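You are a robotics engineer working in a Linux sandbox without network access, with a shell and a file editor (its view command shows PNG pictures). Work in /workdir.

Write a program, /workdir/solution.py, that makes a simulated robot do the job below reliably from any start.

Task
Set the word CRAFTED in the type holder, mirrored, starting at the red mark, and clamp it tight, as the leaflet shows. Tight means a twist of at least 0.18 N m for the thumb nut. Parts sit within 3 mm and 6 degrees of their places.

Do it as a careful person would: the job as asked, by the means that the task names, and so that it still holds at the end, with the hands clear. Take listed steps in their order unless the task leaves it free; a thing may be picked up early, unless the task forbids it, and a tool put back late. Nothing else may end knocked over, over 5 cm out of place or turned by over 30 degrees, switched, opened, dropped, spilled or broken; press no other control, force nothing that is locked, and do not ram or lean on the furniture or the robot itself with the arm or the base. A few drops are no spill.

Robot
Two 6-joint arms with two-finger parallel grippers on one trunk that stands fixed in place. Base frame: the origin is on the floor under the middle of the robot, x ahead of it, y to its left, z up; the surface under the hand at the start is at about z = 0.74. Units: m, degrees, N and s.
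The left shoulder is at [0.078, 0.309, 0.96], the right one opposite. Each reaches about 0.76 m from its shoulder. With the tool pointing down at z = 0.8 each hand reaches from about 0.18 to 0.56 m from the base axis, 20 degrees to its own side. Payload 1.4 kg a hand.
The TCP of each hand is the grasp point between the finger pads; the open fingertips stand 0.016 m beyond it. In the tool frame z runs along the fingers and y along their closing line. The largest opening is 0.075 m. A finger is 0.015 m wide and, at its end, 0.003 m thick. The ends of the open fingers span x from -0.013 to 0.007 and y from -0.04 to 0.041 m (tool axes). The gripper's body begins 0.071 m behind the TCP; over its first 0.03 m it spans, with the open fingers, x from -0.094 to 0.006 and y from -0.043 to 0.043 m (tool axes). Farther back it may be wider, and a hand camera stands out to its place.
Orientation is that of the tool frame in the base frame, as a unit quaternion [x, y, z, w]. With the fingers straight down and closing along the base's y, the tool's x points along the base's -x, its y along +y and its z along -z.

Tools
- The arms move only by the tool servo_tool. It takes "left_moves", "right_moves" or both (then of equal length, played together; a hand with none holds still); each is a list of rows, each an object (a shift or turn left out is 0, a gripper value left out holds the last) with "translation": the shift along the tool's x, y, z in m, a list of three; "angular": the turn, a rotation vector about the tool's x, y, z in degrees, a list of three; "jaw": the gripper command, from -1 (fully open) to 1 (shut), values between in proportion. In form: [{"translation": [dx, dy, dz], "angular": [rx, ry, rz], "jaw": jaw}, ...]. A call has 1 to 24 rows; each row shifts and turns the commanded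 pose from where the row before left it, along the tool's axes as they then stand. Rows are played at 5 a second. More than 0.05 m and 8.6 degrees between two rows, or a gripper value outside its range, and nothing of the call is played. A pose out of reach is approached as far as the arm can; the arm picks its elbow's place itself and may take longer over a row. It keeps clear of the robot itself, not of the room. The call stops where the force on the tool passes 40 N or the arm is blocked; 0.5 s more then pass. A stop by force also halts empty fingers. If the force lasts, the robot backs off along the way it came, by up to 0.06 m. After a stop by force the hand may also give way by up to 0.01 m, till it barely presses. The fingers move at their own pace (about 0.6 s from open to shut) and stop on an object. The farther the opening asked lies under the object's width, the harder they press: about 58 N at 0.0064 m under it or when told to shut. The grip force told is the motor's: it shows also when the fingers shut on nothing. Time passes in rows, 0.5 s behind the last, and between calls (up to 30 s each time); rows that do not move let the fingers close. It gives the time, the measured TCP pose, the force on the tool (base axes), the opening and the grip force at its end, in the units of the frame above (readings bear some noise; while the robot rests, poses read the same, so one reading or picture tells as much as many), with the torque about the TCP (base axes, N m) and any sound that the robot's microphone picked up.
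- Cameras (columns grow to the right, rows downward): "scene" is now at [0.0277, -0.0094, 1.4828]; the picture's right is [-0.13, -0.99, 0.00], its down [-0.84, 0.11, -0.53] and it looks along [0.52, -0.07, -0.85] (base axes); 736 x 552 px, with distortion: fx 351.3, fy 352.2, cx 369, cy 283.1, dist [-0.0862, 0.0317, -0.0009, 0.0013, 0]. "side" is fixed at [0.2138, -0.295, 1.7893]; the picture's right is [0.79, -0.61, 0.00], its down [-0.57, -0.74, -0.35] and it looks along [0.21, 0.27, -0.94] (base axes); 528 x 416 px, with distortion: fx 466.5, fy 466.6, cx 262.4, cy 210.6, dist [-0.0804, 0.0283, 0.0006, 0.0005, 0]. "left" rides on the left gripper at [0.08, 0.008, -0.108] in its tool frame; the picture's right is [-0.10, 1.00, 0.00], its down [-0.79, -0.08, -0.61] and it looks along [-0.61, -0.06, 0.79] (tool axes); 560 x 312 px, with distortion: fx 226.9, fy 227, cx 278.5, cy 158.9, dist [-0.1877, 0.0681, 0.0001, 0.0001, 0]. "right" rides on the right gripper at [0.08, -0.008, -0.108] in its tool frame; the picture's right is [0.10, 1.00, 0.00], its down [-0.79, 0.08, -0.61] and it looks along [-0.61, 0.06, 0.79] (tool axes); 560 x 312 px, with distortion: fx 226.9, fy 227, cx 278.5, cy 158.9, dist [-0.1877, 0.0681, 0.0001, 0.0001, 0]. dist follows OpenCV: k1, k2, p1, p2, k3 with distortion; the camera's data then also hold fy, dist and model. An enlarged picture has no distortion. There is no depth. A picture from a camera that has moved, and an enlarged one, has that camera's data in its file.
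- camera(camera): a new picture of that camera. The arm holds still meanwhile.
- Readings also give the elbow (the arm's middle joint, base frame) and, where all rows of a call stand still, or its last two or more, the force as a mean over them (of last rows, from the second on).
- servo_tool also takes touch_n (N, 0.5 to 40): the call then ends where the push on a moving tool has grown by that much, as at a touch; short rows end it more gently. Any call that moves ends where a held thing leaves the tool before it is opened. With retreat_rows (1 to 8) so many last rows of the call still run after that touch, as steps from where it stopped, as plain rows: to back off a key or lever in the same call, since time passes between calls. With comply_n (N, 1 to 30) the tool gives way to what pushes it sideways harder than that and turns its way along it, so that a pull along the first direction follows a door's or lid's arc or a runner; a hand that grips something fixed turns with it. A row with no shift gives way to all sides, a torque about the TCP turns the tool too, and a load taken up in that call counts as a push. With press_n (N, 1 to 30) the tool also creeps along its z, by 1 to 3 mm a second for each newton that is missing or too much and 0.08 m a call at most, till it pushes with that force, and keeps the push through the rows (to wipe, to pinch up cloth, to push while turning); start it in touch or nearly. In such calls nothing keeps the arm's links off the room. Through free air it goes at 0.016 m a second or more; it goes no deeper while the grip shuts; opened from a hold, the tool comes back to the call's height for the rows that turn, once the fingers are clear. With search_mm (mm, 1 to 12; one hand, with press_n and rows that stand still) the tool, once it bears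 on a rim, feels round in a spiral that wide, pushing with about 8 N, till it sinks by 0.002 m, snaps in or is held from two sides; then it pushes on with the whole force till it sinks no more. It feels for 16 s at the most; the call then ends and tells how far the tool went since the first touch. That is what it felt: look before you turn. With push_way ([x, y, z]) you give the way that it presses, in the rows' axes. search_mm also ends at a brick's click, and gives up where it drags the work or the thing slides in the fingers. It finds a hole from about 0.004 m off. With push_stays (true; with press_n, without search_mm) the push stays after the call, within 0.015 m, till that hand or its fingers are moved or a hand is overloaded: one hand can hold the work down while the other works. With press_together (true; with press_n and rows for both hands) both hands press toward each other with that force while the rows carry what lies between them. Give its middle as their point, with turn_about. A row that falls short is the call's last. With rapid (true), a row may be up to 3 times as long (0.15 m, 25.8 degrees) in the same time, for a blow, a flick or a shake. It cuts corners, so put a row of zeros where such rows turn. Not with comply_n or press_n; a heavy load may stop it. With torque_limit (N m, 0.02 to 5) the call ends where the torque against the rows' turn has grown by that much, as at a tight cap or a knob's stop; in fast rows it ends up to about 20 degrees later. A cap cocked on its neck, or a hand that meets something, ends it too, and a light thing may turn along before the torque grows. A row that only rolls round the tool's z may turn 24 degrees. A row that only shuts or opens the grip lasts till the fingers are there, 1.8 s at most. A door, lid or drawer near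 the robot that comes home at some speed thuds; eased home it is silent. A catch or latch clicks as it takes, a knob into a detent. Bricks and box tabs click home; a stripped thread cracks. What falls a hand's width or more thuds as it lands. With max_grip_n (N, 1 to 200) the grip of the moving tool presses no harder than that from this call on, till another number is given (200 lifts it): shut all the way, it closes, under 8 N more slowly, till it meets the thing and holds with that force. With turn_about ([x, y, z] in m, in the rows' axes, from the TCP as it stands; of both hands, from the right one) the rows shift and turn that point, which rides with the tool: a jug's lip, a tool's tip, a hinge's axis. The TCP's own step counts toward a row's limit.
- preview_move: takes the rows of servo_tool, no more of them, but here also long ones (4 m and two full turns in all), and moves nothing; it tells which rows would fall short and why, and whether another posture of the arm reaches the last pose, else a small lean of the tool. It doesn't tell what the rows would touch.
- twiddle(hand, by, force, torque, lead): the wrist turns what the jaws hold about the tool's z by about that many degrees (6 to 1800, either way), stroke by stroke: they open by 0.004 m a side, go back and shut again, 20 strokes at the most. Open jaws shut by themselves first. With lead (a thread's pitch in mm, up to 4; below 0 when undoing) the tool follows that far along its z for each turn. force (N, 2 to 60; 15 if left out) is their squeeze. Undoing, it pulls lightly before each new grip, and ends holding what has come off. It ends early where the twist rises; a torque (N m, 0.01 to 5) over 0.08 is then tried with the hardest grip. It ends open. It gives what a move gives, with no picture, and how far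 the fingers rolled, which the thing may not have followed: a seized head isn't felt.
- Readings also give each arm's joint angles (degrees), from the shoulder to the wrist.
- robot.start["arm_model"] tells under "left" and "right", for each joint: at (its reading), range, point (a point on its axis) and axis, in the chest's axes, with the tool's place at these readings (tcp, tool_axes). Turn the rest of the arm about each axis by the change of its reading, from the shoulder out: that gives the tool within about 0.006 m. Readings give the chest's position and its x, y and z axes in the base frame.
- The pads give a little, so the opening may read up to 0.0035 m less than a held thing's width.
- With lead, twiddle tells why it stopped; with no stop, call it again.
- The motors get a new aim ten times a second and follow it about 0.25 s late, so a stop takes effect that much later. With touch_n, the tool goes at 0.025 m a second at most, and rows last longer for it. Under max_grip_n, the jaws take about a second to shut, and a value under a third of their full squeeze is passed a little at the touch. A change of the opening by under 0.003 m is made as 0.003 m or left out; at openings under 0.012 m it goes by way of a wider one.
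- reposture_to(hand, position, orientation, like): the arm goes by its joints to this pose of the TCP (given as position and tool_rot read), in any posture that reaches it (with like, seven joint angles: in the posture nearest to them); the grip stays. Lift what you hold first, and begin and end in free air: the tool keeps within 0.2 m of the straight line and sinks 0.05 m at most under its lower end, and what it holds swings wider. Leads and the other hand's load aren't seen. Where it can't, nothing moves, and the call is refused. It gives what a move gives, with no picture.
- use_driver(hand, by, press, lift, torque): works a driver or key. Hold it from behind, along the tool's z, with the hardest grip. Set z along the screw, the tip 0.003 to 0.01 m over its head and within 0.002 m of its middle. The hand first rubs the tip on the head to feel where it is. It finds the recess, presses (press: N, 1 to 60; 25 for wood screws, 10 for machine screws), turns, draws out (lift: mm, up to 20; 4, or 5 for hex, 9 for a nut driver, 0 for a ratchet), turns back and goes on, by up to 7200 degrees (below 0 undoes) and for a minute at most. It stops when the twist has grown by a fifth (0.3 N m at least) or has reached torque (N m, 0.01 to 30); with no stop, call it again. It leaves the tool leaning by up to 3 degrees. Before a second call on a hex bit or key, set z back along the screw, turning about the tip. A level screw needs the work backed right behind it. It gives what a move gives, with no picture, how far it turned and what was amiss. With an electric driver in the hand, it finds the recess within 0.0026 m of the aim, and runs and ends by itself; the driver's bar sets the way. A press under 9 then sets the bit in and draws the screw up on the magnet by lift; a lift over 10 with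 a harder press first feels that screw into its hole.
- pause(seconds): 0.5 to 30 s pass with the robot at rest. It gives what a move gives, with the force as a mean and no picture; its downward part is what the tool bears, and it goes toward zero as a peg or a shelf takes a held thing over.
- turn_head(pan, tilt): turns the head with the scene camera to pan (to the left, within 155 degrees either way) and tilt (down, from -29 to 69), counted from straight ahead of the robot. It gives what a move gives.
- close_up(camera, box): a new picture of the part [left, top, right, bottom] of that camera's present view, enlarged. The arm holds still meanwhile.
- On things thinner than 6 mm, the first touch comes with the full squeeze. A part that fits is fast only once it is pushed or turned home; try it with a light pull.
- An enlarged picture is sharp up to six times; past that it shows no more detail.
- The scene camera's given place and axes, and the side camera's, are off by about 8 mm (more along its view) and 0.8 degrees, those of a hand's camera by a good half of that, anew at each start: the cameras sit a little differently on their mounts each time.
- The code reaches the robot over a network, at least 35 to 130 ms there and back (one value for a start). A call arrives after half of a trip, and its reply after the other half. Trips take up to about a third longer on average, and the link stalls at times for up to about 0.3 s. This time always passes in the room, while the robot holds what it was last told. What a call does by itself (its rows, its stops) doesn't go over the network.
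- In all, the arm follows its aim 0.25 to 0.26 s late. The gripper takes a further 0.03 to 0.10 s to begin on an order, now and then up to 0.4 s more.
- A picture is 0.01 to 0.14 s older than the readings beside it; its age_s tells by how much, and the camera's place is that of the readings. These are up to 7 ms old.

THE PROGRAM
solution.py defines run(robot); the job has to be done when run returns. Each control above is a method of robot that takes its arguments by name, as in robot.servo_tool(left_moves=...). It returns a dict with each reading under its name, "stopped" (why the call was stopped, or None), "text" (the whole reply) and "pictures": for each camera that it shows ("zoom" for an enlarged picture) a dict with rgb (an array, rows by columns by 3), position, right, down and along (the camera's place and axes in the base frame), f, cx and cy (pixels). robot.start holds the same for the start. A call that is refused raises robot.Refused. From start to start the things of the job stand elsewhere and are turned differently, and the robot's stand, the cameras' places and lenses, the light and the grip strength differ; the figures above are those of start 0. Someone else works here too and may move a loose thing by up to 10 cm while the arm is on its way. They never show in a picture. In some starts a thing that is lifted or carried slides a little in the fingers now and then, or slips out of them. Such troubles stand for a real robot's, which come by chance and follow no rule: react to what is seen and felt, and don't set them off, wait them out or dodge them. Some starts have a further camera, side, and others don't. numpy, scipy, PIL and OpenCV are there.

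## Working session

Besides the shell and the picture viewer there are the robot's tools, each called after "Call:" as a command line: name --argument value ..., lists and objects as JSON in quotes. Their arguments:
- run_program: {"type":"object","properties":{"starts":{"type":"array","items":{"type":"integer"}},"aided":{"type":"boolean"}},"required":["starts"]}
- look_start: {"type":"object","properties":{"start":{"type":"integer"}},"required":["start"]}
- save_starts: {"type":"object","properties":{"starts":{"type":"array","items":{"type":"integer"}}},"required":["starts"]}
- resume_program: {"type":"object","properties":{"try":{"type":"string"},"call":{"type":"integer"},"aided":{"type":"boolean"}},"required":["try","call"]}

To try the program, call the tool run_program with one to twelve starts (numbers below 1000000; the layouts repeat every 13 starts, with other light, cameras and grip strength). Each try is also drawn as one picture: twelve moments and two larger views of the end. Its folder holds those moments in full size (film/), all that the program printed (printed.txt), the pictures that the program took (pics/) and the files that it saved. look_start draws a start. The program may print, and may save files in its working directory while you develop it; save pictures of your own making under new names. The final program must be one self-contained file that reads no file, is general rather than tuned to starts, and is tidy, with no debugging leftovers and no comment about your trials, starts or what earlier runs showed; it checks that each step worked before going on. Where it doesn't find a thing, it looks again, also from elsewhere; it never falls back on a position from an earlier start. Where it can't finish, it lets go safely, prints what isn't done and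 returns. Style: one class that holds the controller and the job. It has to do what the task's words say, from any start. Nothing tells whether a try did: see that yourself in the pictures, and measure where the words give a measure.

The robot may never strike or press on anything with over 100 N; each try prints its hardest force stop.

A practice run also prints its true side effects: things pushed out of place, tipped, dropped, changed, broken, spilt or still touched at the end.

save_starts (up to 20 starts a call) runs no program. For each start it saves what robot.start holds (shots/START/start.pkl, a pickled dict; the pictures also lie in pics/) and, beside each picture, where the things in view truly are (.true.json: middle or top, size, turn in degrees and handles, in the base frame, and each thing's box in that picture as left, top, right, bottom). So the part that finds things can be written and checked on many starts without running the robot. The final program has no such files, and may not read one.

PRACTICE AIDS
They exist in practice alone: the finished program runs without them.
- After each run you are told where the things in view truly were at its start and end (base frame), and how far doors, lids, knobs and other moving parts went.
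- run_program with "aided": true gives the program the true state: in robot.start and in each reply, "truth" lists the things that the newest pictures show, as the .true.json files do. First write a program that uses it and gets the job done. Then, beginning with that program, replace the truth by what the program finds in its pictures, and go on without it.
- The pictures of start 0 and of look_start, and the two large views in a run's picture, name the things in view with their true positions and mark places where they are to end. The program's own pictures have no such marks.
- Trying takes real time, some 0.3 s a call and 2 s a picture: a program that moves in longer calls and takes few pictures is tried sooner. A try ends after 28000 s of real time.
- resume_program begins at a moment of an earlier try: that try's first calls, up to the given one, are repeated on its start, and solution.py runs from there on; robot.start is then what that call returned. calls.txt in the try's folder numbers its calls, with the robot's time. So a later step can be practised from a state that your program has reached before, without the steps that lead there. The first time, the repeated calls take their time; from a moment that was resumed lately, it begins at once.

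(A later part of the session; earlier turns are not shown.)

```bash
cd /workdir && ls && wc -l src/*.py && cat src/f_survey.py
```

```text
__pycache__
a.txt
all.py
arm.pkl
b.txt
base0.py
build.py
chk.py
dev.py
ed.py
exp.py
exp_drop.py
exp_drop2.py
exp_fall.tpl
exp_falls.tpl
exp_fresh.py
exp_full.py
exp_hold.py
exp_plate.tpl
exp_res.py
exp_res.tpl
exp_sp.tpl
exp_tight.py
exp_tmp.py
exp_wig.tpl
exp_wig2.py
exp_wig3.py
exp_wig4.tpl
final.py
final_v1.py
final_v2.py
final_v3.py
final_v4.py
he.pkl
kin0.py
lg.sh
m.png
m1.png
m1.py
m2.png
m2.py
m3.py
m4.py
m5.py
m6.py
m7.py
m8.py
m9.py
mk.sh
mkf.sh
mkfs.sh
mkp.sh
mkr.sh
mkw.sh
mon.txt
mont.py
pics
plot.py
runs
shots
solution.py
src
src_v1
src_v10
src_v11
src_v2
src_v3
src_v4
src_v5
src_v6
src_v7
src_v8
src_v9
start0
t1.py
t10.py
t11.py
t12.py
t13.py
t14.py
t15.py
t16.py
t17.py
t18.py
t19.py
t2.py
t20.py
t21.py
t22.py
t23.py
t24.py
t25.py
t26.py
t27.py
t28.py
t29.py
t3.py
t30.py
t31.py
t32.py
t33.py
t34.py
t4.py
t5.py
t6.py
t7.py
t8.py
t9.py
t_plan.py
t_survey.py
tl.py
tlp.py
tru.py
v1.py
v2.py
v3.py
v4.py
v5.py
vw.py
   319 src/a_geom.py
   112 src/b_parts.py
   196 src/c_find.py
   218 src/d_arm.py
   346 src/e_job.py
   345 src/f_survey.py
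   175 src/g_plan.py
   375 src/h_hands.py
   205 src/z_dev.py
  2291 total

    # ------------------------------------------------------------ the survey of the table

    def head_view(self, point, times):
        return self.zoom("scene", self.head, point, times)

    def survey(self):
        """Park the arms and bring the list of things up to date; what lies unchanged on the table is not examined again."""
        for arm in self.arms:
            self.park(arm)
        if self.holder is None:
            self.call("turn_head", pan=(0, 15, -15)[self.stalls % 3], tilt=56)
            self.head, self.overview = camera_pose(self.call("camera", camera="scene")["pictures"]["scene"]), None
        view = self.head_view(OVERVIEW, 1.3)
        sight = sight_of(view, lambda point: self.head_view(point, 5.8))
        changed, self.overview = differences(self.overview, view), view
        close = self.find_holder(sight)
        self.loose = [item for item in self.loose
                      if item.support > 0.5 and not (changed & silhouette(view, item, 2)).any() and not self.on_holder(item)]
        self.find_fixtures(sight)
        if self.plate is None or self.on_holder(self.plate) or (changed & silhouette(view, self.plate, 4)).any():
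            self.find_plate(sight)
        if len(self.row) == len(ROW) and (self.plate is None or self.plate.support < 0.66):
            self.read_plate(sight, close)
        if len(self.row) < len(ROW) or self.plate and clearance(placed(self.plate.T[None], self.plate.form.points), self.row)[0] > 0.025:
            self.read_row(close)
        self.read_studs(close)
        self.find_loose(sight)

    def find_fixtures(self, sight):
        """The leaflet, the duster and the boards."""
        view, seen, free = sight.view, sight.materials, sight.table & ~silhouette(sight.view, self.holder, 2)
        self.fixtures, self.boards = [], []
        solid = morph(morph((seen.grey | seen.red) & free & (seen.light > -0.15), cv2.MORPH_CLOSE, 15), cv2.MORPH_OPEN, 17)
        for pixels in blobs(solid, 3000):
            points = on_plane(view, pixels, TABLE)[:, :2]
            right, left = (points[np.argmin(points @ [1, s])] for s in (1, -1))
            along = unit(left - right)
            back = np.array([along[1], -along[0]])
            right, left = (right + along * extreme + back * (np.quantile((points - right) @ back, 0.01) - 0.003)
                           for extreme in (-0.008, (left - right) @ along + 0.008))
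            self.fixtures.append(block("leaflet", [right, left, left + 0.2 * back, right + 0.2 * back], 0.25, 0.1 * back))
            free &= ~silhouette(view, self.fixtures[-1], 1)
        for pixels in blobs(morph(morph(seen.brass & free, cv2.MORPH_CLOSE, 3), cv2.MORPH_OPEN, 9), 1500):
            cloth = filled(view, pixels, 4) & ~seen.green
            outline = cv2.convexHull(on_plane(view, np.argwhere(cloth)[:, ::-1], TABLE)[:, :2].astype(np.float32))[:, 0]
            self.fixtures.append(block("duster", outline.astype(float), 0.034))
            free &= ~morph(cloth, cv2.MORPH_DILATE, 5)
        for pixels in blobs(morph(morph(seen.wood & free, cv2.MORPH_OPEN, 3), cv2.MORPH_CLOSE, 5), 2000):
            self.boards.append(block("board", oblong(view, pixels, TABLE + BOARD / 2).corners, BOARD))
        self.fixtures += self.boards

    def ground(self, place):
        """The height of the table, the board or the holder at a place."""
        supports = [self.holder, *self.boards, *[self.plate] * self.plate_on]
        return max(TABLE, *(1 - cast(item.form, item.T, [place[0], place[1], 1], -UP[None])[0][0] for item in supports))

    def footing(self, view, point, height):
        """Where a thing rests if a spot at this height over its foot is seen in line with a point."""
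        for level in TABLE + np.array([SLOT_FLOOR * MM, PLATE_TOP * MM, HOLDER_TOP * MM, BOARD, 0]):
            place = on_plane(view, project(view, point), level + height) - height * UP
            if abs(self.ground(place) - level) < 0.002:
                break
        return place

    def on_holder(self, item, margin=0.01):
        x, y, _ = np.abs(apply(inv(self.holder.T), middle_of(item)))
        return x < HOLDER_END * MM + margin and y < 0.03 + margin

    def find_holder(self, sight):
        """Find the holder by its shape and its red mark. Gives a close view of it, whose pose is put right by it."""
        marks = [on_plane(sight.view, pixels.mean(0), TABLE + 0.015) for pixels in blobs(sight.materials.red & sight.table, 30)]
        form, guesses = holder_shape(), holder_guesses(sight, marks)
        if self.holder:
            still = any(apart(apply(self.holder.T, RED_MARK), point) < 0.012 for point in marks)
            guesses.insert(0 if still else len(guesses), self.holder.T)
        for T in guesses:
            view = self.head_view(apply(T, [0, 0, 0.015]), 5.5)
            covers = [(item.form, T @ inv(self.holder.T) @ item.T) for item in self.mounted()] if self.holder else ()
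            found = locate(view, form, T, spread_of([0.015, 0.015, 0.0003 if self.holder else 0.015], [0.3, 0.3, 3]), covers, 0.02)
            if found.support > 0.35:
                break
        else:
            self.holder, self.plate, self.plate_on, self.row, self.nuts = None, None, False, [], {}
            setback("the holder is not to be seen")
        level = flat([*found.T[:2, 3], TABLE], yaw_of(found.T))
        view.T = level @ inv(found.T) @ view.T
        if self.holder is None:
            self.head = sight.view.T = view.T
        for part in self.mounted():
            part.T = level @ inv(self.holder.T) @ part.T
        self.holder = thing("holder", form, level, doubt=spread_of([0.0015, 0.0015, 0.0005], [0.15, 0.15, 0.8]))
        sight.close_views.append(view)
        return view

    def plate_hints(self, sight):
        """Close views of the long dark things, each with the pose that the plate would have there; a part of it may lie on the holder."""
        for bar in dark_bars(sight, [self.holder] + [item for item in self.fixtures if item.name == "leaflet"], 0.1 * self.stalls):
            hidden = turn("z", bar.yaw)[:2, 0] * max(PLATE_LENGTH - bar.length, 0) / 2
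            middle = min(bar.middle + hidden, bar.middle - hidden, key=lambda place: apart(place, self.holder.T))
            sight.close_views.append(sight.closer([*middle, TABLE + 0.016]))
            yield sight.close_views[-1], flat([*middle, TABLE + 0.016], wrap(bar.yaw + 90, 180) - 90)

    def rested(self, view, T):
        """The lowest pose on the same line of sight as T at which the plate cuts through nothing."""
        poses = np.array([pose(on_plane(view, project(view, T[:3, 3]), TABLE + z), T[:3, :3]) for z in np.arange(100) * MM])
        points = placed(poses, plate_shape().points[::3])
        return poses[np.argmax((clearance(points, [self.holder, *self.row, *self.boards]) > -0.0015) & (points[..., 2].min(1) > TABLE - 0.001))]

    def find_plate(self, sight):
        """Find the plate lying level on its rails or on the table."""
        form, self.plate, self.plate_on = plate_shape(), None, False
        for view, T in self.plate_hints(sight):
            on_board = clearance(np.array([[[*T[:2, 3], TABLE]]]), self.boards)[0] < 0.005
            start = pose(on_plane(view, project(view, T[:3, 3]), TABLE + (BOARD + RAILS) * on_board), T[:3, :3])
            found = locate(view, form, start, spread_of([0.01, 0.01, 0.0001], [0.1, 0.1, 3]), (), 0.015)
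            self.note2("plate", round(found.support, 2), round(found.T[2, 3], 4), round(self.rested(view, found.T)[2, 3], 4))
            if found.support > 0.5 and self.rested(view, found.T)[2, 3] < found.T[2, 3] + 0.002:
                self.plate = thing("plate", form, found.T, doubt=spread_of([0.002, 0.002, 0.003], [0.7, 0.7, 1]), support=found.support)
                if self.plate_home is None and on_board:
                    self.plate_home = found.T
                return

    def fit_fallen(self, view, T):
        """Fit the plate as it may have fallen near pose T: turned, canted about its length, and with an end raised."""
        form, covers = plate_shape(), [(item.form, item.T) for item in [self.holder, *self.row]]
        turned = [T @ pose(R=turn("z", yaw) @ turn("x", cant)) for yaw, cant in product(range(-12, 13, 2), (-25, 0, 35))]
        guesses = sorted((best_shift(view, form, start, (), 0.05) for start in turned), key=lambda guess: -guess[0])
        starts = [pose(guess[:3, 3], turn(view.T[:3, 1], pitch) @ guess[:3, :3] @ turn("x", cant))
                  for (_, guess), pitch, cant in product(guesses[:4], (0, -12, 12), (-20, 0, 20, 35))]
        for keep in (12, 4, 1):
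            fits = [fit(view, form, self.rested(view, start), spread_of([0.01, 0.01, 0.002], 8), covers, 0.005, (8, 6, 4, 3, 2, 2)) for start in starts]
            fits.sort(key=lambda found: -found.support)
            starts = [found.T for found in fits[:keep]]
        return fits[0]

    def read_plate(self, sight, close):
        """Find the plate seated on the holder, or else fallen on it or on other things."""
        form, seat, covers = plate_shape(), self.holder.T @ pose([0, 0, PLATE_SEAT * MM]), [(item.form, item.T) for item in self.row]
        if self.plate is None and fit(close, form, seat, spread_of(0.0003, 0.2), covers, reaches=(3, 2, 2)).support > 0.48:
            self.plate, self.plate_on = thing("plate", form, seat), True
            return
        hints = [(close, seat @ pose([0, -0.01, 0])), *self.plate_hints(sight)]
        found = max((self.fit_fallen(*hint) for hint in hints), key=lambda result: result.support)
        self.note2("plate", "fallen", round(found.support, 2), found.T[:3, 3].round(3).tolist(), round(lean_of(found.T)))
        if found.support > (self.plate.support + 0.08 if self.plate else 0.62 - 0.01 * self.stalls):
            self.plate = thing("plate", form, found.T, doubt=spread_of(0.004, 4))

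    def read_row(self, view):
        """The pieces that stand in the slot in their order. One that is short of its place counts if the next can push it up; else it is loose."""
        holder, known, self.row = self.holder.T, len(self.row), []
        for index, name in enumerate(ROW):
            form, T = piece_shape(name), self.face_in_slot(view, name) if name in GLYPHS else holder @ packed(name)
            if T is None:
                break
            covers = [(self.holder.form, holder), (plate_shape(), holder @ pose([0, 0, PLATE_SEAT * MM]))]
            covers += [(item.form, item.T) for item in self.row[-1:]]
            found = fit(view, form, T, spread_of([0.003, 0.003, 0.0001], [0.3, 0.3, 3]), covers, 0.003 * (name == SPACER))
            x, y, _ = apply(inv(holder @ packed(name)), found.T[:3, 3])
            play = 0.003 if index < known or name == SPACER else min(0.0016 + 0.0004 * self.stalls, 0.0026)
            room = sum(WIDTHS[other] for other in ROW[index + 2:]) * MM - 0.008
            self.note2("row", name, round(found.support, 2), round(x * 1e3, 1), round(y * 1e3, 1))
            if name == SPACER and (found.support < 0.5 or any(item.name == SPACER and item.sure for item in self.loose)):
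                break
            if found.support < 0.35 or abs(y) > 0.0013:
                break
            piece = thing(name, form, holder @ packed(name) @ pose([x, 0, 0]))
            if not -max(play, room) < x < 0.003:
                piece.sure = name in GLYPHS
                self.loose.append(piece)
                break
            self.row.append(piece)

    def face_in_slot(self, view, name):
        """The pose of a letter whose face shows the right way round at its place in the row, or a little short of it."""
        T = self.holder.T @ packed(name)
        for short in (0.001, 0.007):
            match = read_face(view, apply(T, [-short, 0, 0]), T[2, 3] + 0.03, 0.004, name)
            if match.name == name and match.score > 0.55 and abs(wrap(match.yaw - yaw_of(T))) < 15:
                return flat([*match.place, T[2, 3]], yaw_of(T))
        return None

    def read_studs(self, view):
        """The nuts that sit on the studs."""
        self.nuts = {}
        for side in (1, -1) * self.plate_on:
            fits = [fit(view, nut_shape(), self.holder.T @ pose([side * STUD_AT * MM, 0, z * MM]), spread_of([0.0002, 0.0002, 0.002], 0.3))
                    for z in (PLATE_TOP, PLATE_TOP + 3, THREAD_START)]
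            found = max(fits, key=lambda result: result.support)
            self.note2("stud", side, round(found.support, 2), round((found.T[2, 3] - TABLE) * 1e3, 1))
            if found.support > 0.45 and found.T[2, 3] < TABLE + (THREAD_START + 2) * MM:
                self.nuts[side] = thing("nut", nut_shape(), found.T, doubt=spread_of([0.0002, 0.0002, 0.002], 0.5))

    def unexplained(self, sight):
        """The part of a view where a loose thing may yet be found."""
        view, seen = sight.view, sight.materials
        holder = silhouette(view, self.holder, 2)
        free = sight.table & (~holder | seen.brass | (seen.light > np.median(np.r_[seen.light[holder], 0]) + 0.5))
        for item in [*self.row, *self.nuts.values(), *self.loose, *self.fixtures[:-len(self.boards) or None]]:
            free &= ~silhouette(view, item, 2)
        if self.plate and not self.plate_on:
            free &= ~silhouette(view, self.plate, 2) | morph(seen.brass, cv2.MORPH_OPEN, 4)
        for x in (-STUD_AT, STUD_AT):
            free &= ~filled(view, project(view, apply(self.holder.T, np.array(box(x - 3, x + 3, -3, 3, HOLDER_TOP, STUD_TOP)) * MM)), 2)
        for arm in self.arms:
            fingers, body = (apply(self.tool(arm), points) for points in hand_points(round(arm.opening / MM)))
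            for points in np.split(fingers, 2) + [body] * arm.parked:
                free &= ~filled(view, project(view, points), 6)
        return free

    def find_loose(self, sight):
        """Name the small brass and grey things that aren't known yet."""
        view, seen, free = sight.view, sight.materials, self.unexplained(sight)
        bare = ~np.any([silhouette(view, item, 4) for item in [self.holder, *self.boards]], 0)
        for mask, least, examine in ((seen.brass | seen.wood & bare, 0.65e-4, self.examine_brass), (seen.grey, 0.5e-4, self.examine_grey)):
            for _ in range(25):
                left = blobs(morph(mask & free, cv2.MORPH_OPEN, 2))
                if not left:
                    break
                centre = on_plane(view, left[0].mean(0), TABLE + 0.018)
                if len(left[0]) * (np.linalg.norm(centre - view.T[:3, 3]) / view.f) ** 2 < least:
                    break
                item = examine(close_view(sight, centre), centre, on_plane(view, left[0], TABLE + 0.018))
                if item and silhouette(view, item, 2)[tuple(left[0].astype(int).T[::-1])].mean() > 0.15:
                    item.sure = item.stance == "upright" and item.support > 0.55 and not self.on_holder(item, 0.03)
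                    free &= ~silhouette(view, item, 2)
                else:
                    outline = oblong(view, left[0], TABLE + 0.015).corners
                    item = block("unknown", outline + 0.002 * unit(outline - outline.mean(0) + 1e-4), 0.03)
                    free &= ~filled(view, left[0], 1)
                self.loose.append(item)

    def examine_brass(self, view, centre, points):
        """The letter that stands near centre, or else how a brass piece lies there."""
        level = TABLE + 0.033
        match = read_face(view, read_face(view, centre, level, min(np.abs(points - centre).max(), 0.03)).place, level, 0.008)
        if match.score > 0.52:
            form, foot = piece_shape(match.name), self.footing(view, [*match.place, level], 0.03)
            found = fit(view, form, flat(foot, match.yaw), spread_of([0.002, 0.002, 0.0002], [0.3, 0.3, 5]))
            letter = thing(match.name, form, found.T, support=max(match.score, found.support))
            if match.score + found.support > 1.22 and self.has_room(letter):
                return letter
        return self.best_guess(view, centre, [("brass", piece_shape("brass"), stance) for stance in (*LYING, "head")], 0.4)

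    def examine_grey(self, view, centre, _points):
        nut = self.best_guess(view, centre, kinds_of("nut")[:1], 0.35)
        if nut and nut.support > 0.55:
            return nut
        kinds = kinds_of("nut")[1:] if self.plate_on else kinds_of(SPACER)[:3]
        return self.best_guess(view, centre, kinds, nut.support + 0.1 if nut else 0.4) or nut

    def best_guess(self, view, centre, kinds, least, nearby=False, leans=(0,)):
        """Try each kind (name, shape, stance) at all yaws near a point; the best fit, if its support is enough.

        From nearby the search is wider and the thing's tilt is fitted too. What lies may be tried at further leans.
        """
        spread = spread_of([0.006, 0.006, 0.005], [12, 12, 10]) if nearby else spread_of([0.003, 0.003, 0.0002], [0.5, 0.5, 8])
        guesses = []
        for name, form, stance in kinds:
            for lean in leans if stance in LYING else (0,):
                R = turn("y", lean) @ STANCES[stance]
                height = np.ptp(form.corners @ R[2])
                foot = self.footing(view, centre, 0.7 * height)
                for yaw in range(0, 1 if (name, stance) == ("nut", "upright") else 360, 15):
                    score, T = best_shift(view, form, resting(form, R, foot, yaw), (), 0.016 if nearby else 0.008)
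                    T = resting(form, R, self.footing(view, middle_of(thing(name, form, T)), height / 2), yaw)
                    guesses.append((score, thing(name, form, T, stance)))
        best = None
        for _, item in sorted(guesses, key=lambda guess: -guess[0])[:10 * len(leans)]:
            found = fit(view, item.form, item.T, spread, reaches=(10, 8, 6, 5, 4, 3, 2, 2) if nearby else (5, 4, 3, 2, 2))
            item.T, item.support = found.T, found.support
            if found.support > least and self.has_room(item):
                best, least = item, found.support
        return best

    def has_room(self, item):
        """Whether a thing can be where it seems to be, and not inside the holder or what sits in it."""
        return clearance(middle_of(item)[None, None], [self.holder, *self.mounted()])[0] > 0.003

    def inspect(self, item, name):
        """Look at a doubtful thing from close by, to tell whether it is the one named and how it rests."""
        centre = middle_of(item)
        tools = np.array([pose(centre + 0.035 * UP, hand_turn(yaw, tilt)) for yaw in SWIVELS for tilt in (0, 10, 20, 30, 40, 50)])
        tools[:, :3, 3] += 0.02 * tools[:, :3, 0] - 0.02 * tools[:, :3, 2]
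        costs = np.array([self.reach_cost(arm, tools) for arm in self.arms]) + self.tightness(tools, 0.075, None)
        costs += np.abs(tools[:, 2, 0]) + np.cos(np.arange(len(tools)) * (1 + self.stalls)) * 0.2 * self.stalls
        a, k = np.unravel_index(costs.argmin(), costs.shape)
        found = None
        if np.isfinite(costs[a, k]):
            self.hover(self.arms[a], self.joints_for(self.arms[a], tools[k]), jaw=-1)
            view = self.glance(self.arms[a], centre, 2.2)
            found = self.best_guess(view, centre, kinds_of(name), 0.45, True, (0, -45, 45) if self.on_holder(item) else (0,))
        if found is None:
            item.name, item.tried = "unknown", item.tried + [name]
            return
        if name in GLYPHS and found.stance == "upright":
            face = apply(found.T, [0, 0, 0.03])
            match = read_face(view, face, face[2], 0.004)
            found.name, found.form = match.name, piece_shape(match.name)
            found.T = found.T @ flat((0, 0, 0), 90 * round((match.yaw - yaw_of(found.T)) / 90))
        found.sure, found.doubt, stance = True, spread_of(0.0015, 3), STANCES[found.stance]
        foot = self.footing(view, middle_of(found), np.ptp(found.form.corners @ stance[2]) / 2)
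        level = resting(found.form, stance, foot, heading(found.T[:3, :3] @ stance[0]))
        if lean_of(level @ inv(found.T)) < 9 and abs(level[2, 3] - found.T[2, 3]) < 0.008:
            found.T, found.doubt = level, spread_of([0.002, 0.002, 0.001], [0.7, 0.7, 2.5])
        self.loose = [other for other in self.loose if other is not item] + [found]

    def look_around(self):
        """Look over the table with the hands' cameras, for what the head doesn't show. What seems to lie on the holder is only a hint."""
        known = len(self.loose)
        for arm in self.arms:
            for swing in (-35, -5, 25):
                self.hover(arm, np.array([swing * arm.outward, 20, 75, 55, 0, 0]), jaw=-1)
                ahead = self.tool(arm) @ arm.eye @ [0, 0, 0.2, 1]
                sight = sight_of(self.glance(arm, ahead[:3], 1.2), lambda point: self.glance(arm, point, 2.5))
                if self.plate is None:
                    self.find_plate(sight)
                self.find_loose(sight)
        for item in self.loose[known:]:
            item.support *= not self.on_holder(item)

    def find(self, name, near):
        """The loose thing of this name that is nearest to a place; doubtful things are inspected until one is sure."""
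        for looked_around in (False, True):
            alike = [name] + ["brass"] * (name in GLYPHS) + ["unknown"] + [SPACER, "nut"] * (name not in GLYPHS and looked_around)
            while candidates := [item for item in self.loose if item.name in alike and name not in item.tried]:
                item = min(candidates, key=lambda c: alike.index(c.name) + apart(middle_of(c), near) - self.on_holder(c) / 2)
                if item.sure and item.name in alike[:1] + ["brass"]:
                    return item
                if item.sure:
                    item.tried = item.tried + [name]
                else:
                    self.inspect(item, name)
            if not looked_around:
                self.look_around()
        self.overview = None
        return setback(f"the {name} is not to be seen")

    def find_nut(self, near):
        """A nut looks the same from both faces, so which is its top is told by how it was last put down there."""
        nut = self.find("nut", near)
        last = next((T for T in self.nut_rests if apart(T, nut.T) < (0.1 if nut.stance == "side" else 0.03)), nut.T)
        if last[:3, 2] @ nut.T[:3, 2] < -0.5:
            nut.T, nut.stance = nut.T @ NUT_OVER, nut.stance.replace("upright", "head")
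        return nut
```

```bash
cd /workdir && cat src/e_job.py
```

```text
# ---------------------------------------------------------------- the job

TRAVEL_HEIGHT = TABLE + 0.052
OVERVIEW = (0.5, 0.0, TABLE)
STAND = block("robot's stand", np.array([(-0.2, -0.42), (-0.2, 0.42), (0.2, 0.42), (0.2, -0.42)]), 0.135)
SWIVELS, TILTS = np.arange(0, 360, 15), np.arange(-40, 56, 5)
AWKWARD = 0.5 * ((TILTS - 15) / 35) ** 2
SPOTS = np.array([(x, y) for x in np.arange(0.29, 0.48, 0.03) for y in np.arange(-0.28, 0.29, 0.04)])
SPARE, AMPLE, NUT_ROOM = 0.005, 0.0085, 0.042
NUT_DOWN = PLATE_TOP + 2.3
TWIST = 0.3
TIGHTENING = (1, -1, 1)
PATIENCE = 10


@cache
def spot_tools():
    """The tool's poses on a piece that stands on the table, by spot, heading and tilt."""
    tools = np.array([[grip_pose((0, 0), yaw, tilt, TABLE + 0.012, TABLE + 0.027) for tilt in TILTS] for yaw in SWIVELS])
    return np.array([shifted(tools, [*spot, 0]) for spot in SPOTS])


@cache
def spot_penalties():
    """What those poses cost by their tilt; infinite where the hand would come near the robot's stand."""
    body = hand_points(26)[1]
    room = np.array([clearance(placed(tools, body), [STAND]) for tools in spot_tools()])
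    return np.where(room < 0.012, np.inf, AWKWARD)


def onward(efforts, ends):
    """The cost of going on from each spot and heading, given what each grip (arm, swivel, tilt) costs at its far end."""
    return np.min([(np.roll(efforts, -k, 2) + ends[:, None, None, k]).min((0, 3)) for k in range(len(SWIVELS))], 0) + 1.5


def setback(reason):
    """A step went wrong in a way that a new look at the table may mend."""
    raise InterruptedError(reason)


class Typesetter:
    """Sets the word in the holder and clamps it: look at the table, do the next thing that is missing, look again."""

    def __init__(self, robot):
        self.robot = robot
        self.reply = robot.start
        self.lenses = robot.start["pictures"]
        self.arms = [self.new_arm(name) for name in ARM_BASES]
        self.head = None
        self.overview = None
        self.holder = self.plate = self.plate_home = self.turning = None
        self.fixtures, self.boards, self.loose, self.row = [], [], [], []
        self.nuts, self.tight, self.nut_rests, self.failed_grips = {}, [], [], []
        self.plate_on = False
        self.detours = self.stalls = 0

    # ------------------------------------------------------------ readings and motion

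    def new_arm(self, name):
        base = np.add(ARM_BASES[name], [0, 0, self.reply["chest position"][2]])
        T = self.reading(name)
        q = ik(base, T)
        return Record(name=name, base=base, outward=np.sign(base[1]), read=q, slack=np.zeros(6), goal=q, aim=T, way=np.zeros(6), lag=LAG_ON.copy(),
                      error=np.zeros(15), doubt=ARM_DOUBT.copy(), looked_from=q, eye=inv(T) @ camera_pose(self.lenses[name]),
                      opening=0.075, held=None, hold=None, hold_known=False, refuge=None, parked=False, calibrated=False)

    def reading(self, name):
        return pose(self.reply[name + "_position"], Rotation.from_quat(self.reply[name + "_tool_rot"]).as_matrix())

    def call(self, control, **arguments):
        reply = getattr(self.robot, control)(**arguments)
        if "left_position" in reply:
            self.reply = reply
            for arm in self.arms:
                arm.read = ik(arm.base, self.reading(arm.name))
                arm.opening = reply[arm.name + "_gripper_width"]
        return reply

    def true_pose(self, arm, q):
        """Where the fingers are when the links stand at q, by what the hand's camera has shown so far."""
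        return nudged(shifted(fk(arm.base, q + arm.error[:6]), arm.error[6:9]), arm.error[9:])

    def tool(self, arm):
        return self.true_pose(arm, arm.read + arm.slack)

    def joints_for(self, arm, T):
        """The joint readings at which the fingers come to T, at the end of an exact move."""
        return ik(arm.base, shifted(nudged(T, -arm.error[9:]), -arm.error[6:9])) - arm.error[:6] + APPROACH * PLAY

    def play(self, arm, rows, **options):
        """Send rows to the robot. Gives the reason if the arm stopped early; the command then rests at the measured pose."""
        arm.parked = False
        for first in range(-(-len(rows) % 24), len(rows), 24):
            reply = self.call("servo_tool", **{arm.name + "_moves": rows[max(first, 0):first + 24]}, **options)
            stopped = reply["stopped"] or "fell short" * any("out of reach" in key for key in reply)
            if stopped:
                arm.goal, arm.aim, arm.way = arm.read, self.reading(arm.name), np.zeros(6)
                return stopped
        return None

    def follow(self, arm, path, jaw=None, **options):
        """Lead the joints along a path, each aimed ahead by its lag."""
        rows = []
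        for q in path:
            q = np.clip(q, *JOINT_RANGE)
            arm.way = np.where(np.abs(q - arm.goal) > 0.03, np.sign(q - arm.goal), arm.way)
            rows += rows_to(arm, fk(arm.base, q + arm.way * np.where(arm.way == APPROACH, arm.lag, LAG_BACK)))
            arm.slack, arm.goal = np.clip(arm.slack - (q - arm.goal), -PLAY, PLAY), q
        if jaw is not None:
            rows[0]["jaw"] = jaw
        return self.play(arm, rows, **options)

    def relax(self, arm):
        """Take the command back to where the hand is, so that it neither presses nor springs when the jaws open."""
        arm.goal, arm.way = arm.read, np.zeros(6)
        self.play(arm, rows_to(arm, self.reading(arm.name)))

    def aim_afresh(self, arm):
        """Set the robot's command outright to the arm's goal; rows only change it, and it is altered where they fall short."""
        T = fk(arm.base, arm.goal)
        with suppress(self.robot.Refused):
            self.call("reposture_to", hand=arm.name, position=T[:3, 3].tolist(), like=self.reply[arm.name + "_joint angles"],
                      orientation=Rotation.from_matrix(T[:3, :3]).as_quat().tolist())
            arm.aim, arm.way = T, np.zeros(6)

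    def move(self, arm, path, **options):
        if min(q[2] for q in path) < min(JOINT_RANGE[0, 2], arm.goal[2]) - 0.5:
            setback(f"the {arm.name} arm doesn't reach that far")
        if stopped := self.follow(arm, path, **options):
            setback(f"the {arm.name} arm {stopped}")

    def set_jaw(self, arm, opening, **options):
        self.call("servo_tool", **{arm.name + "_moves": [{"jaw": jaw_for(opening)}] * 7}, **options)

    def upwards(self, arm, rise, step=0.012):
        count = int(abs(rise) / step) + 1
        return [lifted(arm.base, arm.goal, rise * (i + 1) / count) for i in range(count)]

    def hand_cloud(self, arm):
        """Points of the hand and of what it holds, in the tool frame."""
        points = list(hand_points(round(arm.opening / MM)))
        if arm.held:
            points.append(apply(arm.hold, arm.held.form.corners))
        return np.concatenate(points)

    def travel(self, arm, q, jaw=None):
        """Go to joints q, or to straight above them, just high enough to pass over everything."""
        cloud = self.hand_cloud(arm)

        def lowest(joints):
            return apply(self.true_pose(arm, joints), cloud)[:, 2].min()

        def route(corners):
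            line = [p for a, b in zip(corners, corners[1:]) for p in between(a, b, int(np.max(np.abs(b - a) / [4, 5, 6, 7, 7, 7.5])) + 1)]
            heights = np.linspace(*np.maximum([lowest(arm.goal), lowest(q)], TRAVEL_HEIGHT), len(line) + 1)[1:]
            return [lifted(arm.base, p, height - lowest(p)) for p, height in zip(line, heights)]

        def room(path):
            return clearance(np.array([apply(self.true_pose(arm, p), cloud) for p in path]), self.fixtures + [STAND]).min()

        def drawn_in(joints):
            return joints + 0.5 * (np.r_[joints[0], 15, 95, 55, joints[4:]] - joints)

        path = route([arm.goal, q])
        if room(path) < 0.015:
            path = max(path, route([arm.goal, drawn_in(arm.goal), drawn_in(q), q]), key=room)
        rise = TRAVEL_HEIGHT - lowest(arm.goal)
        self.move(arm, (self.upwards(arm, rise) if rise > 0.002 else []) + path, jaw=jaw)

    def settle(self, arm, q, across=0.004, along=0.004):
        """Come down on joints q from just above, and again while the readings are off by too much across or along the way.

        Gives False if the hand keeps stopping short, as on something that is in its way.
        """
        short = 0
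        for attempt in range(6):
            height = fk(arm.base, arm.goal)[2, 3] - fk(arm.base, q)[2, 3]
            path = self.upwards(arm, 0.036 - height) if height < 0.03 else []
            top, middle = lifted(arm.base, q, max(height, 0.036)) - APPROACH * BACK_OFF, lifted(arm.base, q, 0.021)
            start = path[-1] if path else arm.goal
            path += between(start, top - APPROACH * 0.2, int(np.abs(top - start).max() / 3) + 1)
            self.move(arm, path + [top] + between(top, middle, 5) + between(middle, q, 5))
            miss, slack = gap(fk(arm.base, q), fk(arm.base, arm.read)), 1 + 0.1 * attempt
            if miss[2] < 0.009:
                arm.lag = np.clip(arm.lag + 0.33 * APPROACH * (q - arm.read), LAG_ON - 1.2, LAG_ON + 1.2)
            short = short + 1 if miss[2] > max(0.005, along * slack) else 0
            if short == 3 or "leant on" in self.reply["text"]:
                return False
            if np.linalg.norm(miss[:2]) < across * slack and abs(miss[2]) < along * slack:
                break
        return True

    def park(self, arm):
        if not arm.parked:
            self.travel(arm, np.array([40 * arm.outward, -5, 105, 73, 0, 0]))
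            self.aim_afresh(arm)
            self.fade_error(arm)
            arm.parked = True

    def hover(self, arm, q, jaw=None):
        """With the other arm out of the way, come to rest above joints q. It ends with an exact move, so that a look from there holds."""
        for other in self.arms:
            if other is not arm:
                self.park(other)
        self.travel(arm, q, jaw)
        self.settle(arm, arm.goal, 0.008, 0.006)

    # ------------------------------------------------------------ pictures

    def zoom(self, camera, eye, point, times):
        """A view of a camera at pose eye, enlarged around a point."""
        lens = self.lenses[camera]
        local = apply(inv(eye), point)
        xy = local[:2] / max(local[2], 0.02)
        xy /= max(1.0, np.linalg.norm(xy) / 1.3)
        r2 = xy @ xy
        pixel = np.array([lens["cx"], lens["cy"]]) + lens["f"] * xy * (1 + lens["dist"][0] * r2 + lens["dist"][1] * r2 * r2)
        size = np.array(lens["rgb"].shape[1::-1])
        half = size / times / 2
        pixel = np.clip(pixel, half, size - half)
        return view_of(self.call("close_up", camera=camera, box=np.r_[pixel - half, pixel + half].tolist())["pictures"]["zoom"], eye)

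    def obstacles(self, without=None):
        items = [self.holder, self.plate, *self.row, *self.nuts.values(), *self.loose, *self.fixtures]
        items = [item for item in items if item and not (item.name == "unknown" and self.on_holder(item))]
        return [item for item in items if item is not without and all(item is not arm.held for arm in self.arms)]

    def mounted(self):
        """What sits in its place in the holder."""
        return [*self.row, *[self.plate] * self.plate_on, *self.nuts.values()]

    def members(self, item):
        """The things that are measured as one with a thing: the holder goes with what sits still in it."""
        return [item] + [part for part in self.mounted() if item is self.holder and part is not self.turning]

    def assembly(self, item):
        return joined([(part.form, inv(item.T) @ part.T) for part in self.members(item)]) if item is self.holder else item.form

    def covers(self, arm, item):
        """What may hide parts of a thing from the hand's camera."""
        tool, skipped = self.tool(arm), self.fixtures + self.members(item)
        parts = [(other.form, other.T) for other in self.obstacles(item) if other not in skipped and apart(other.T, item.T) < 0.2]
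        if arm.held and arm.held is not item:
            parts.append((arm.held.form, tool @ arm.hold))
        return parts + [(finger_shape(round(arm.opening / MM, 1)), tool)]

    def calibrate_eye(self, arm):
        """Find where the hand's camera really sits, from its view of the fingertips."""
        self.travel(arm, ik(arm.base, pose([0.36, 0.2 * arm.outward, TABLE + 0.13], hand_turn(0, -5))))
        sights = []
        for opening in (0.016, 0.04, 0.075):
            self.set_jaw(arm, opening + 0.001)
            view = self.zoom(arm.name, arm.eye, [0, 0, 0.003], 3.2)
            sights.append((view, [(finger_shape(round(arm.opening / MM, 1)), pose())]))
        view, ((form, _),) = sights[-1]
        starts = [best_shift(view, form, pose(arm.eye[:3, 2] * depth * MM), (), 0.014)[1] for depth in range(-15, 16, 5)]
        fits = [refine(sights, T, pose(), spread_of(0.01, 0.2), reaches=(10, 8, 6, 6, 4, 4, 3, 2, 2)) for T in starts]
        best = max(fits, key=lambda result: result.support)
        if best.support < 0.4:
            setback(f"the {arm.name} camera doesn't show the fingertips clearly")
        arm.eye = inv(best.T) @ arm.eye

    def error_map(self, arm, item):
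        """How a thing's seen pose shifts with each part of the arm's error."""
        lever = np.eye(6)
        lever[:3, 3:] = np.cross(item.T[:3, 3] - self.tool(arm)[:3, 3], np.eye(3))
        return lever @ np.hstack([jacobian(arm.base, arm.read + arm.error[:6]), np.eye(6)[:, :3], np.eye(6)])

    def fade_error(self, arm):
        """What was known of the arm's error fades with the way that the arm has come since."""
        keep = np.exp(-np.linalg.norm(arm.read - arm.looked_from) / 40)
        fade = np.diag([1] * 9 + [keep] * 6)
        arm.error, arm.looked_from = fade @ arm.error, arm.read
        fresh = block_diag(np.eye(6) * 0.1 ** 2, np.eye(3) * 1e-7, (1 - keep ** 2) * LOCAL_DOUBT + spread_of(0.0008, 0.15))
        arm.doubt = fade @ arm.doubt @ fade + fresh

    def glance(self, arm, point, times):
        """A new view of the hand's camera."""
        self.fade_error(arm)
        return self.zoom(arm.name, self.tool(arm) @ arm.eye, point, times)

    def look(self, arm, item, reach, view):
        """Find a thing in a view of the hand's camera, and share what differs between the thing's pose and the arm's error."""
        view.T = self.tool(arm) @ arm.eye
        H = self.error_map(arm, item)
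        spread = item.doubt + H @ arm.doubt @ H.T
        found = locate(view, self.assembly(item), item.T, 4 * spread, self.covers(arm, item), reach)
        if found.support < 0.42 or found.count < 40:
            return False
        seen = inv(view.T) @ found.T
        along = np.r_[unit(item.T[:3, 3] - view.T[:3, 3]), 0, 0, 0]
        noise = found.spread + spread_of(0.0001, 0.1) + np.outer(along, along) * 0.0005 ** 2
        miss = gap(item.T, found.T)
        own = item.doubt
        if miss @ np.linalg.solve(spread + noise, miss) > 40:
            own = own + spread_of([0.02, 0.02, 0.004], [3, 3, 20])
        weight = np.linalg.inv(own + H @ arm.doubt @ H.T + noise)
        before = item.T
        for _ in range(3):
            miss = gap(item.T, self.tool(arm) @ arm.eye @ seen)
            arm.error = arm.error - arm.doubt @ H.T @ weight @ miss
            item.T = nudged(item.T, own @ weight @ miss)
        for part in self.mounted() * (item is self.holder):
            part.T = item.T @ inv(before) @ part.T
        arm.doubt = arm.doubt - arm.doubt @ H.T @ weight @ H @ arm.doubt
        view.T = self.tool(arm) @ arm.eye
        return True

    def look_at_held(self, arm, view):
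        """Measure how the held thing sits in the fingers. Once that is known, its distance is kept unless it has clearly slid."""
        tool, item = self.tool(arm), arm.held
        view.T, item.T = tool @ arm.eye, tool @ arm.hold
        axes, covers = block_diag(tool[:3, :3], tool[:3, :3]), self.covers(arm, item)
        free = axes @ spread_of([0.002, 0.0007, 0.002], [1.5, 5, 1.5]) @ axes.T
        found = locate(view, item.form, item.T, free, covers, 0.006, axis=tool[:3, 1])
        if arm.hold_known:
            along = np.r_[unit(item.T[:3, 3] - view.T[:3, 3]), 0, 0, 0]
            same = fit(view, item.form, item.T, spread_of(0.0002, 0.3) - np.outer(along, along) * 0.000199 ** 2, covers, reaches=(3, 2, 2))
            found = found if found.support > same.support + 0.12 else same
        if found.support < 0.3:
            return False
        arm.hold, arm.hold_known = inv(tool) @ found.T, True
        return True

    def calibrate_arm(self, arm):
        """Learn the arm's joint offsets from the holder, seen from two postures."""
        towards = self.holder.T[:3, 3] - arm.base
        distance = min(np.linalg.norm(towards[:2]) - 0.06, 0.47)
        place = arm.base * [1, 1, 0] + turn("z", heading(towards)) @ [distance, 0, TABLE + 0.13]
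        seen = 0
        for swivel, tilt in ((0, 18), (-35, 25), (30, 12), (0, 30)):
            self.hover(arm, self.joints_for(arm, pose(place, hand_turn(heading(towards) + swivel * arm.outward, tilt))))
            seen += self.look(arm, self.holder, 0.02 if seen else 0.05, self.glance(arm, middle_of(self.holder), 1.4))
            if seen == 2:
                return
        if not seen:
            setback(f"the {arm.name} camera doesn't find the holder")

    def calibrate(self, arm):
        if not arm.calibrated:
            self.calibrate_eye(arm)
            self.calibrate_arm(arm)
            self.park(arm)
            arm.calibrated = True
```

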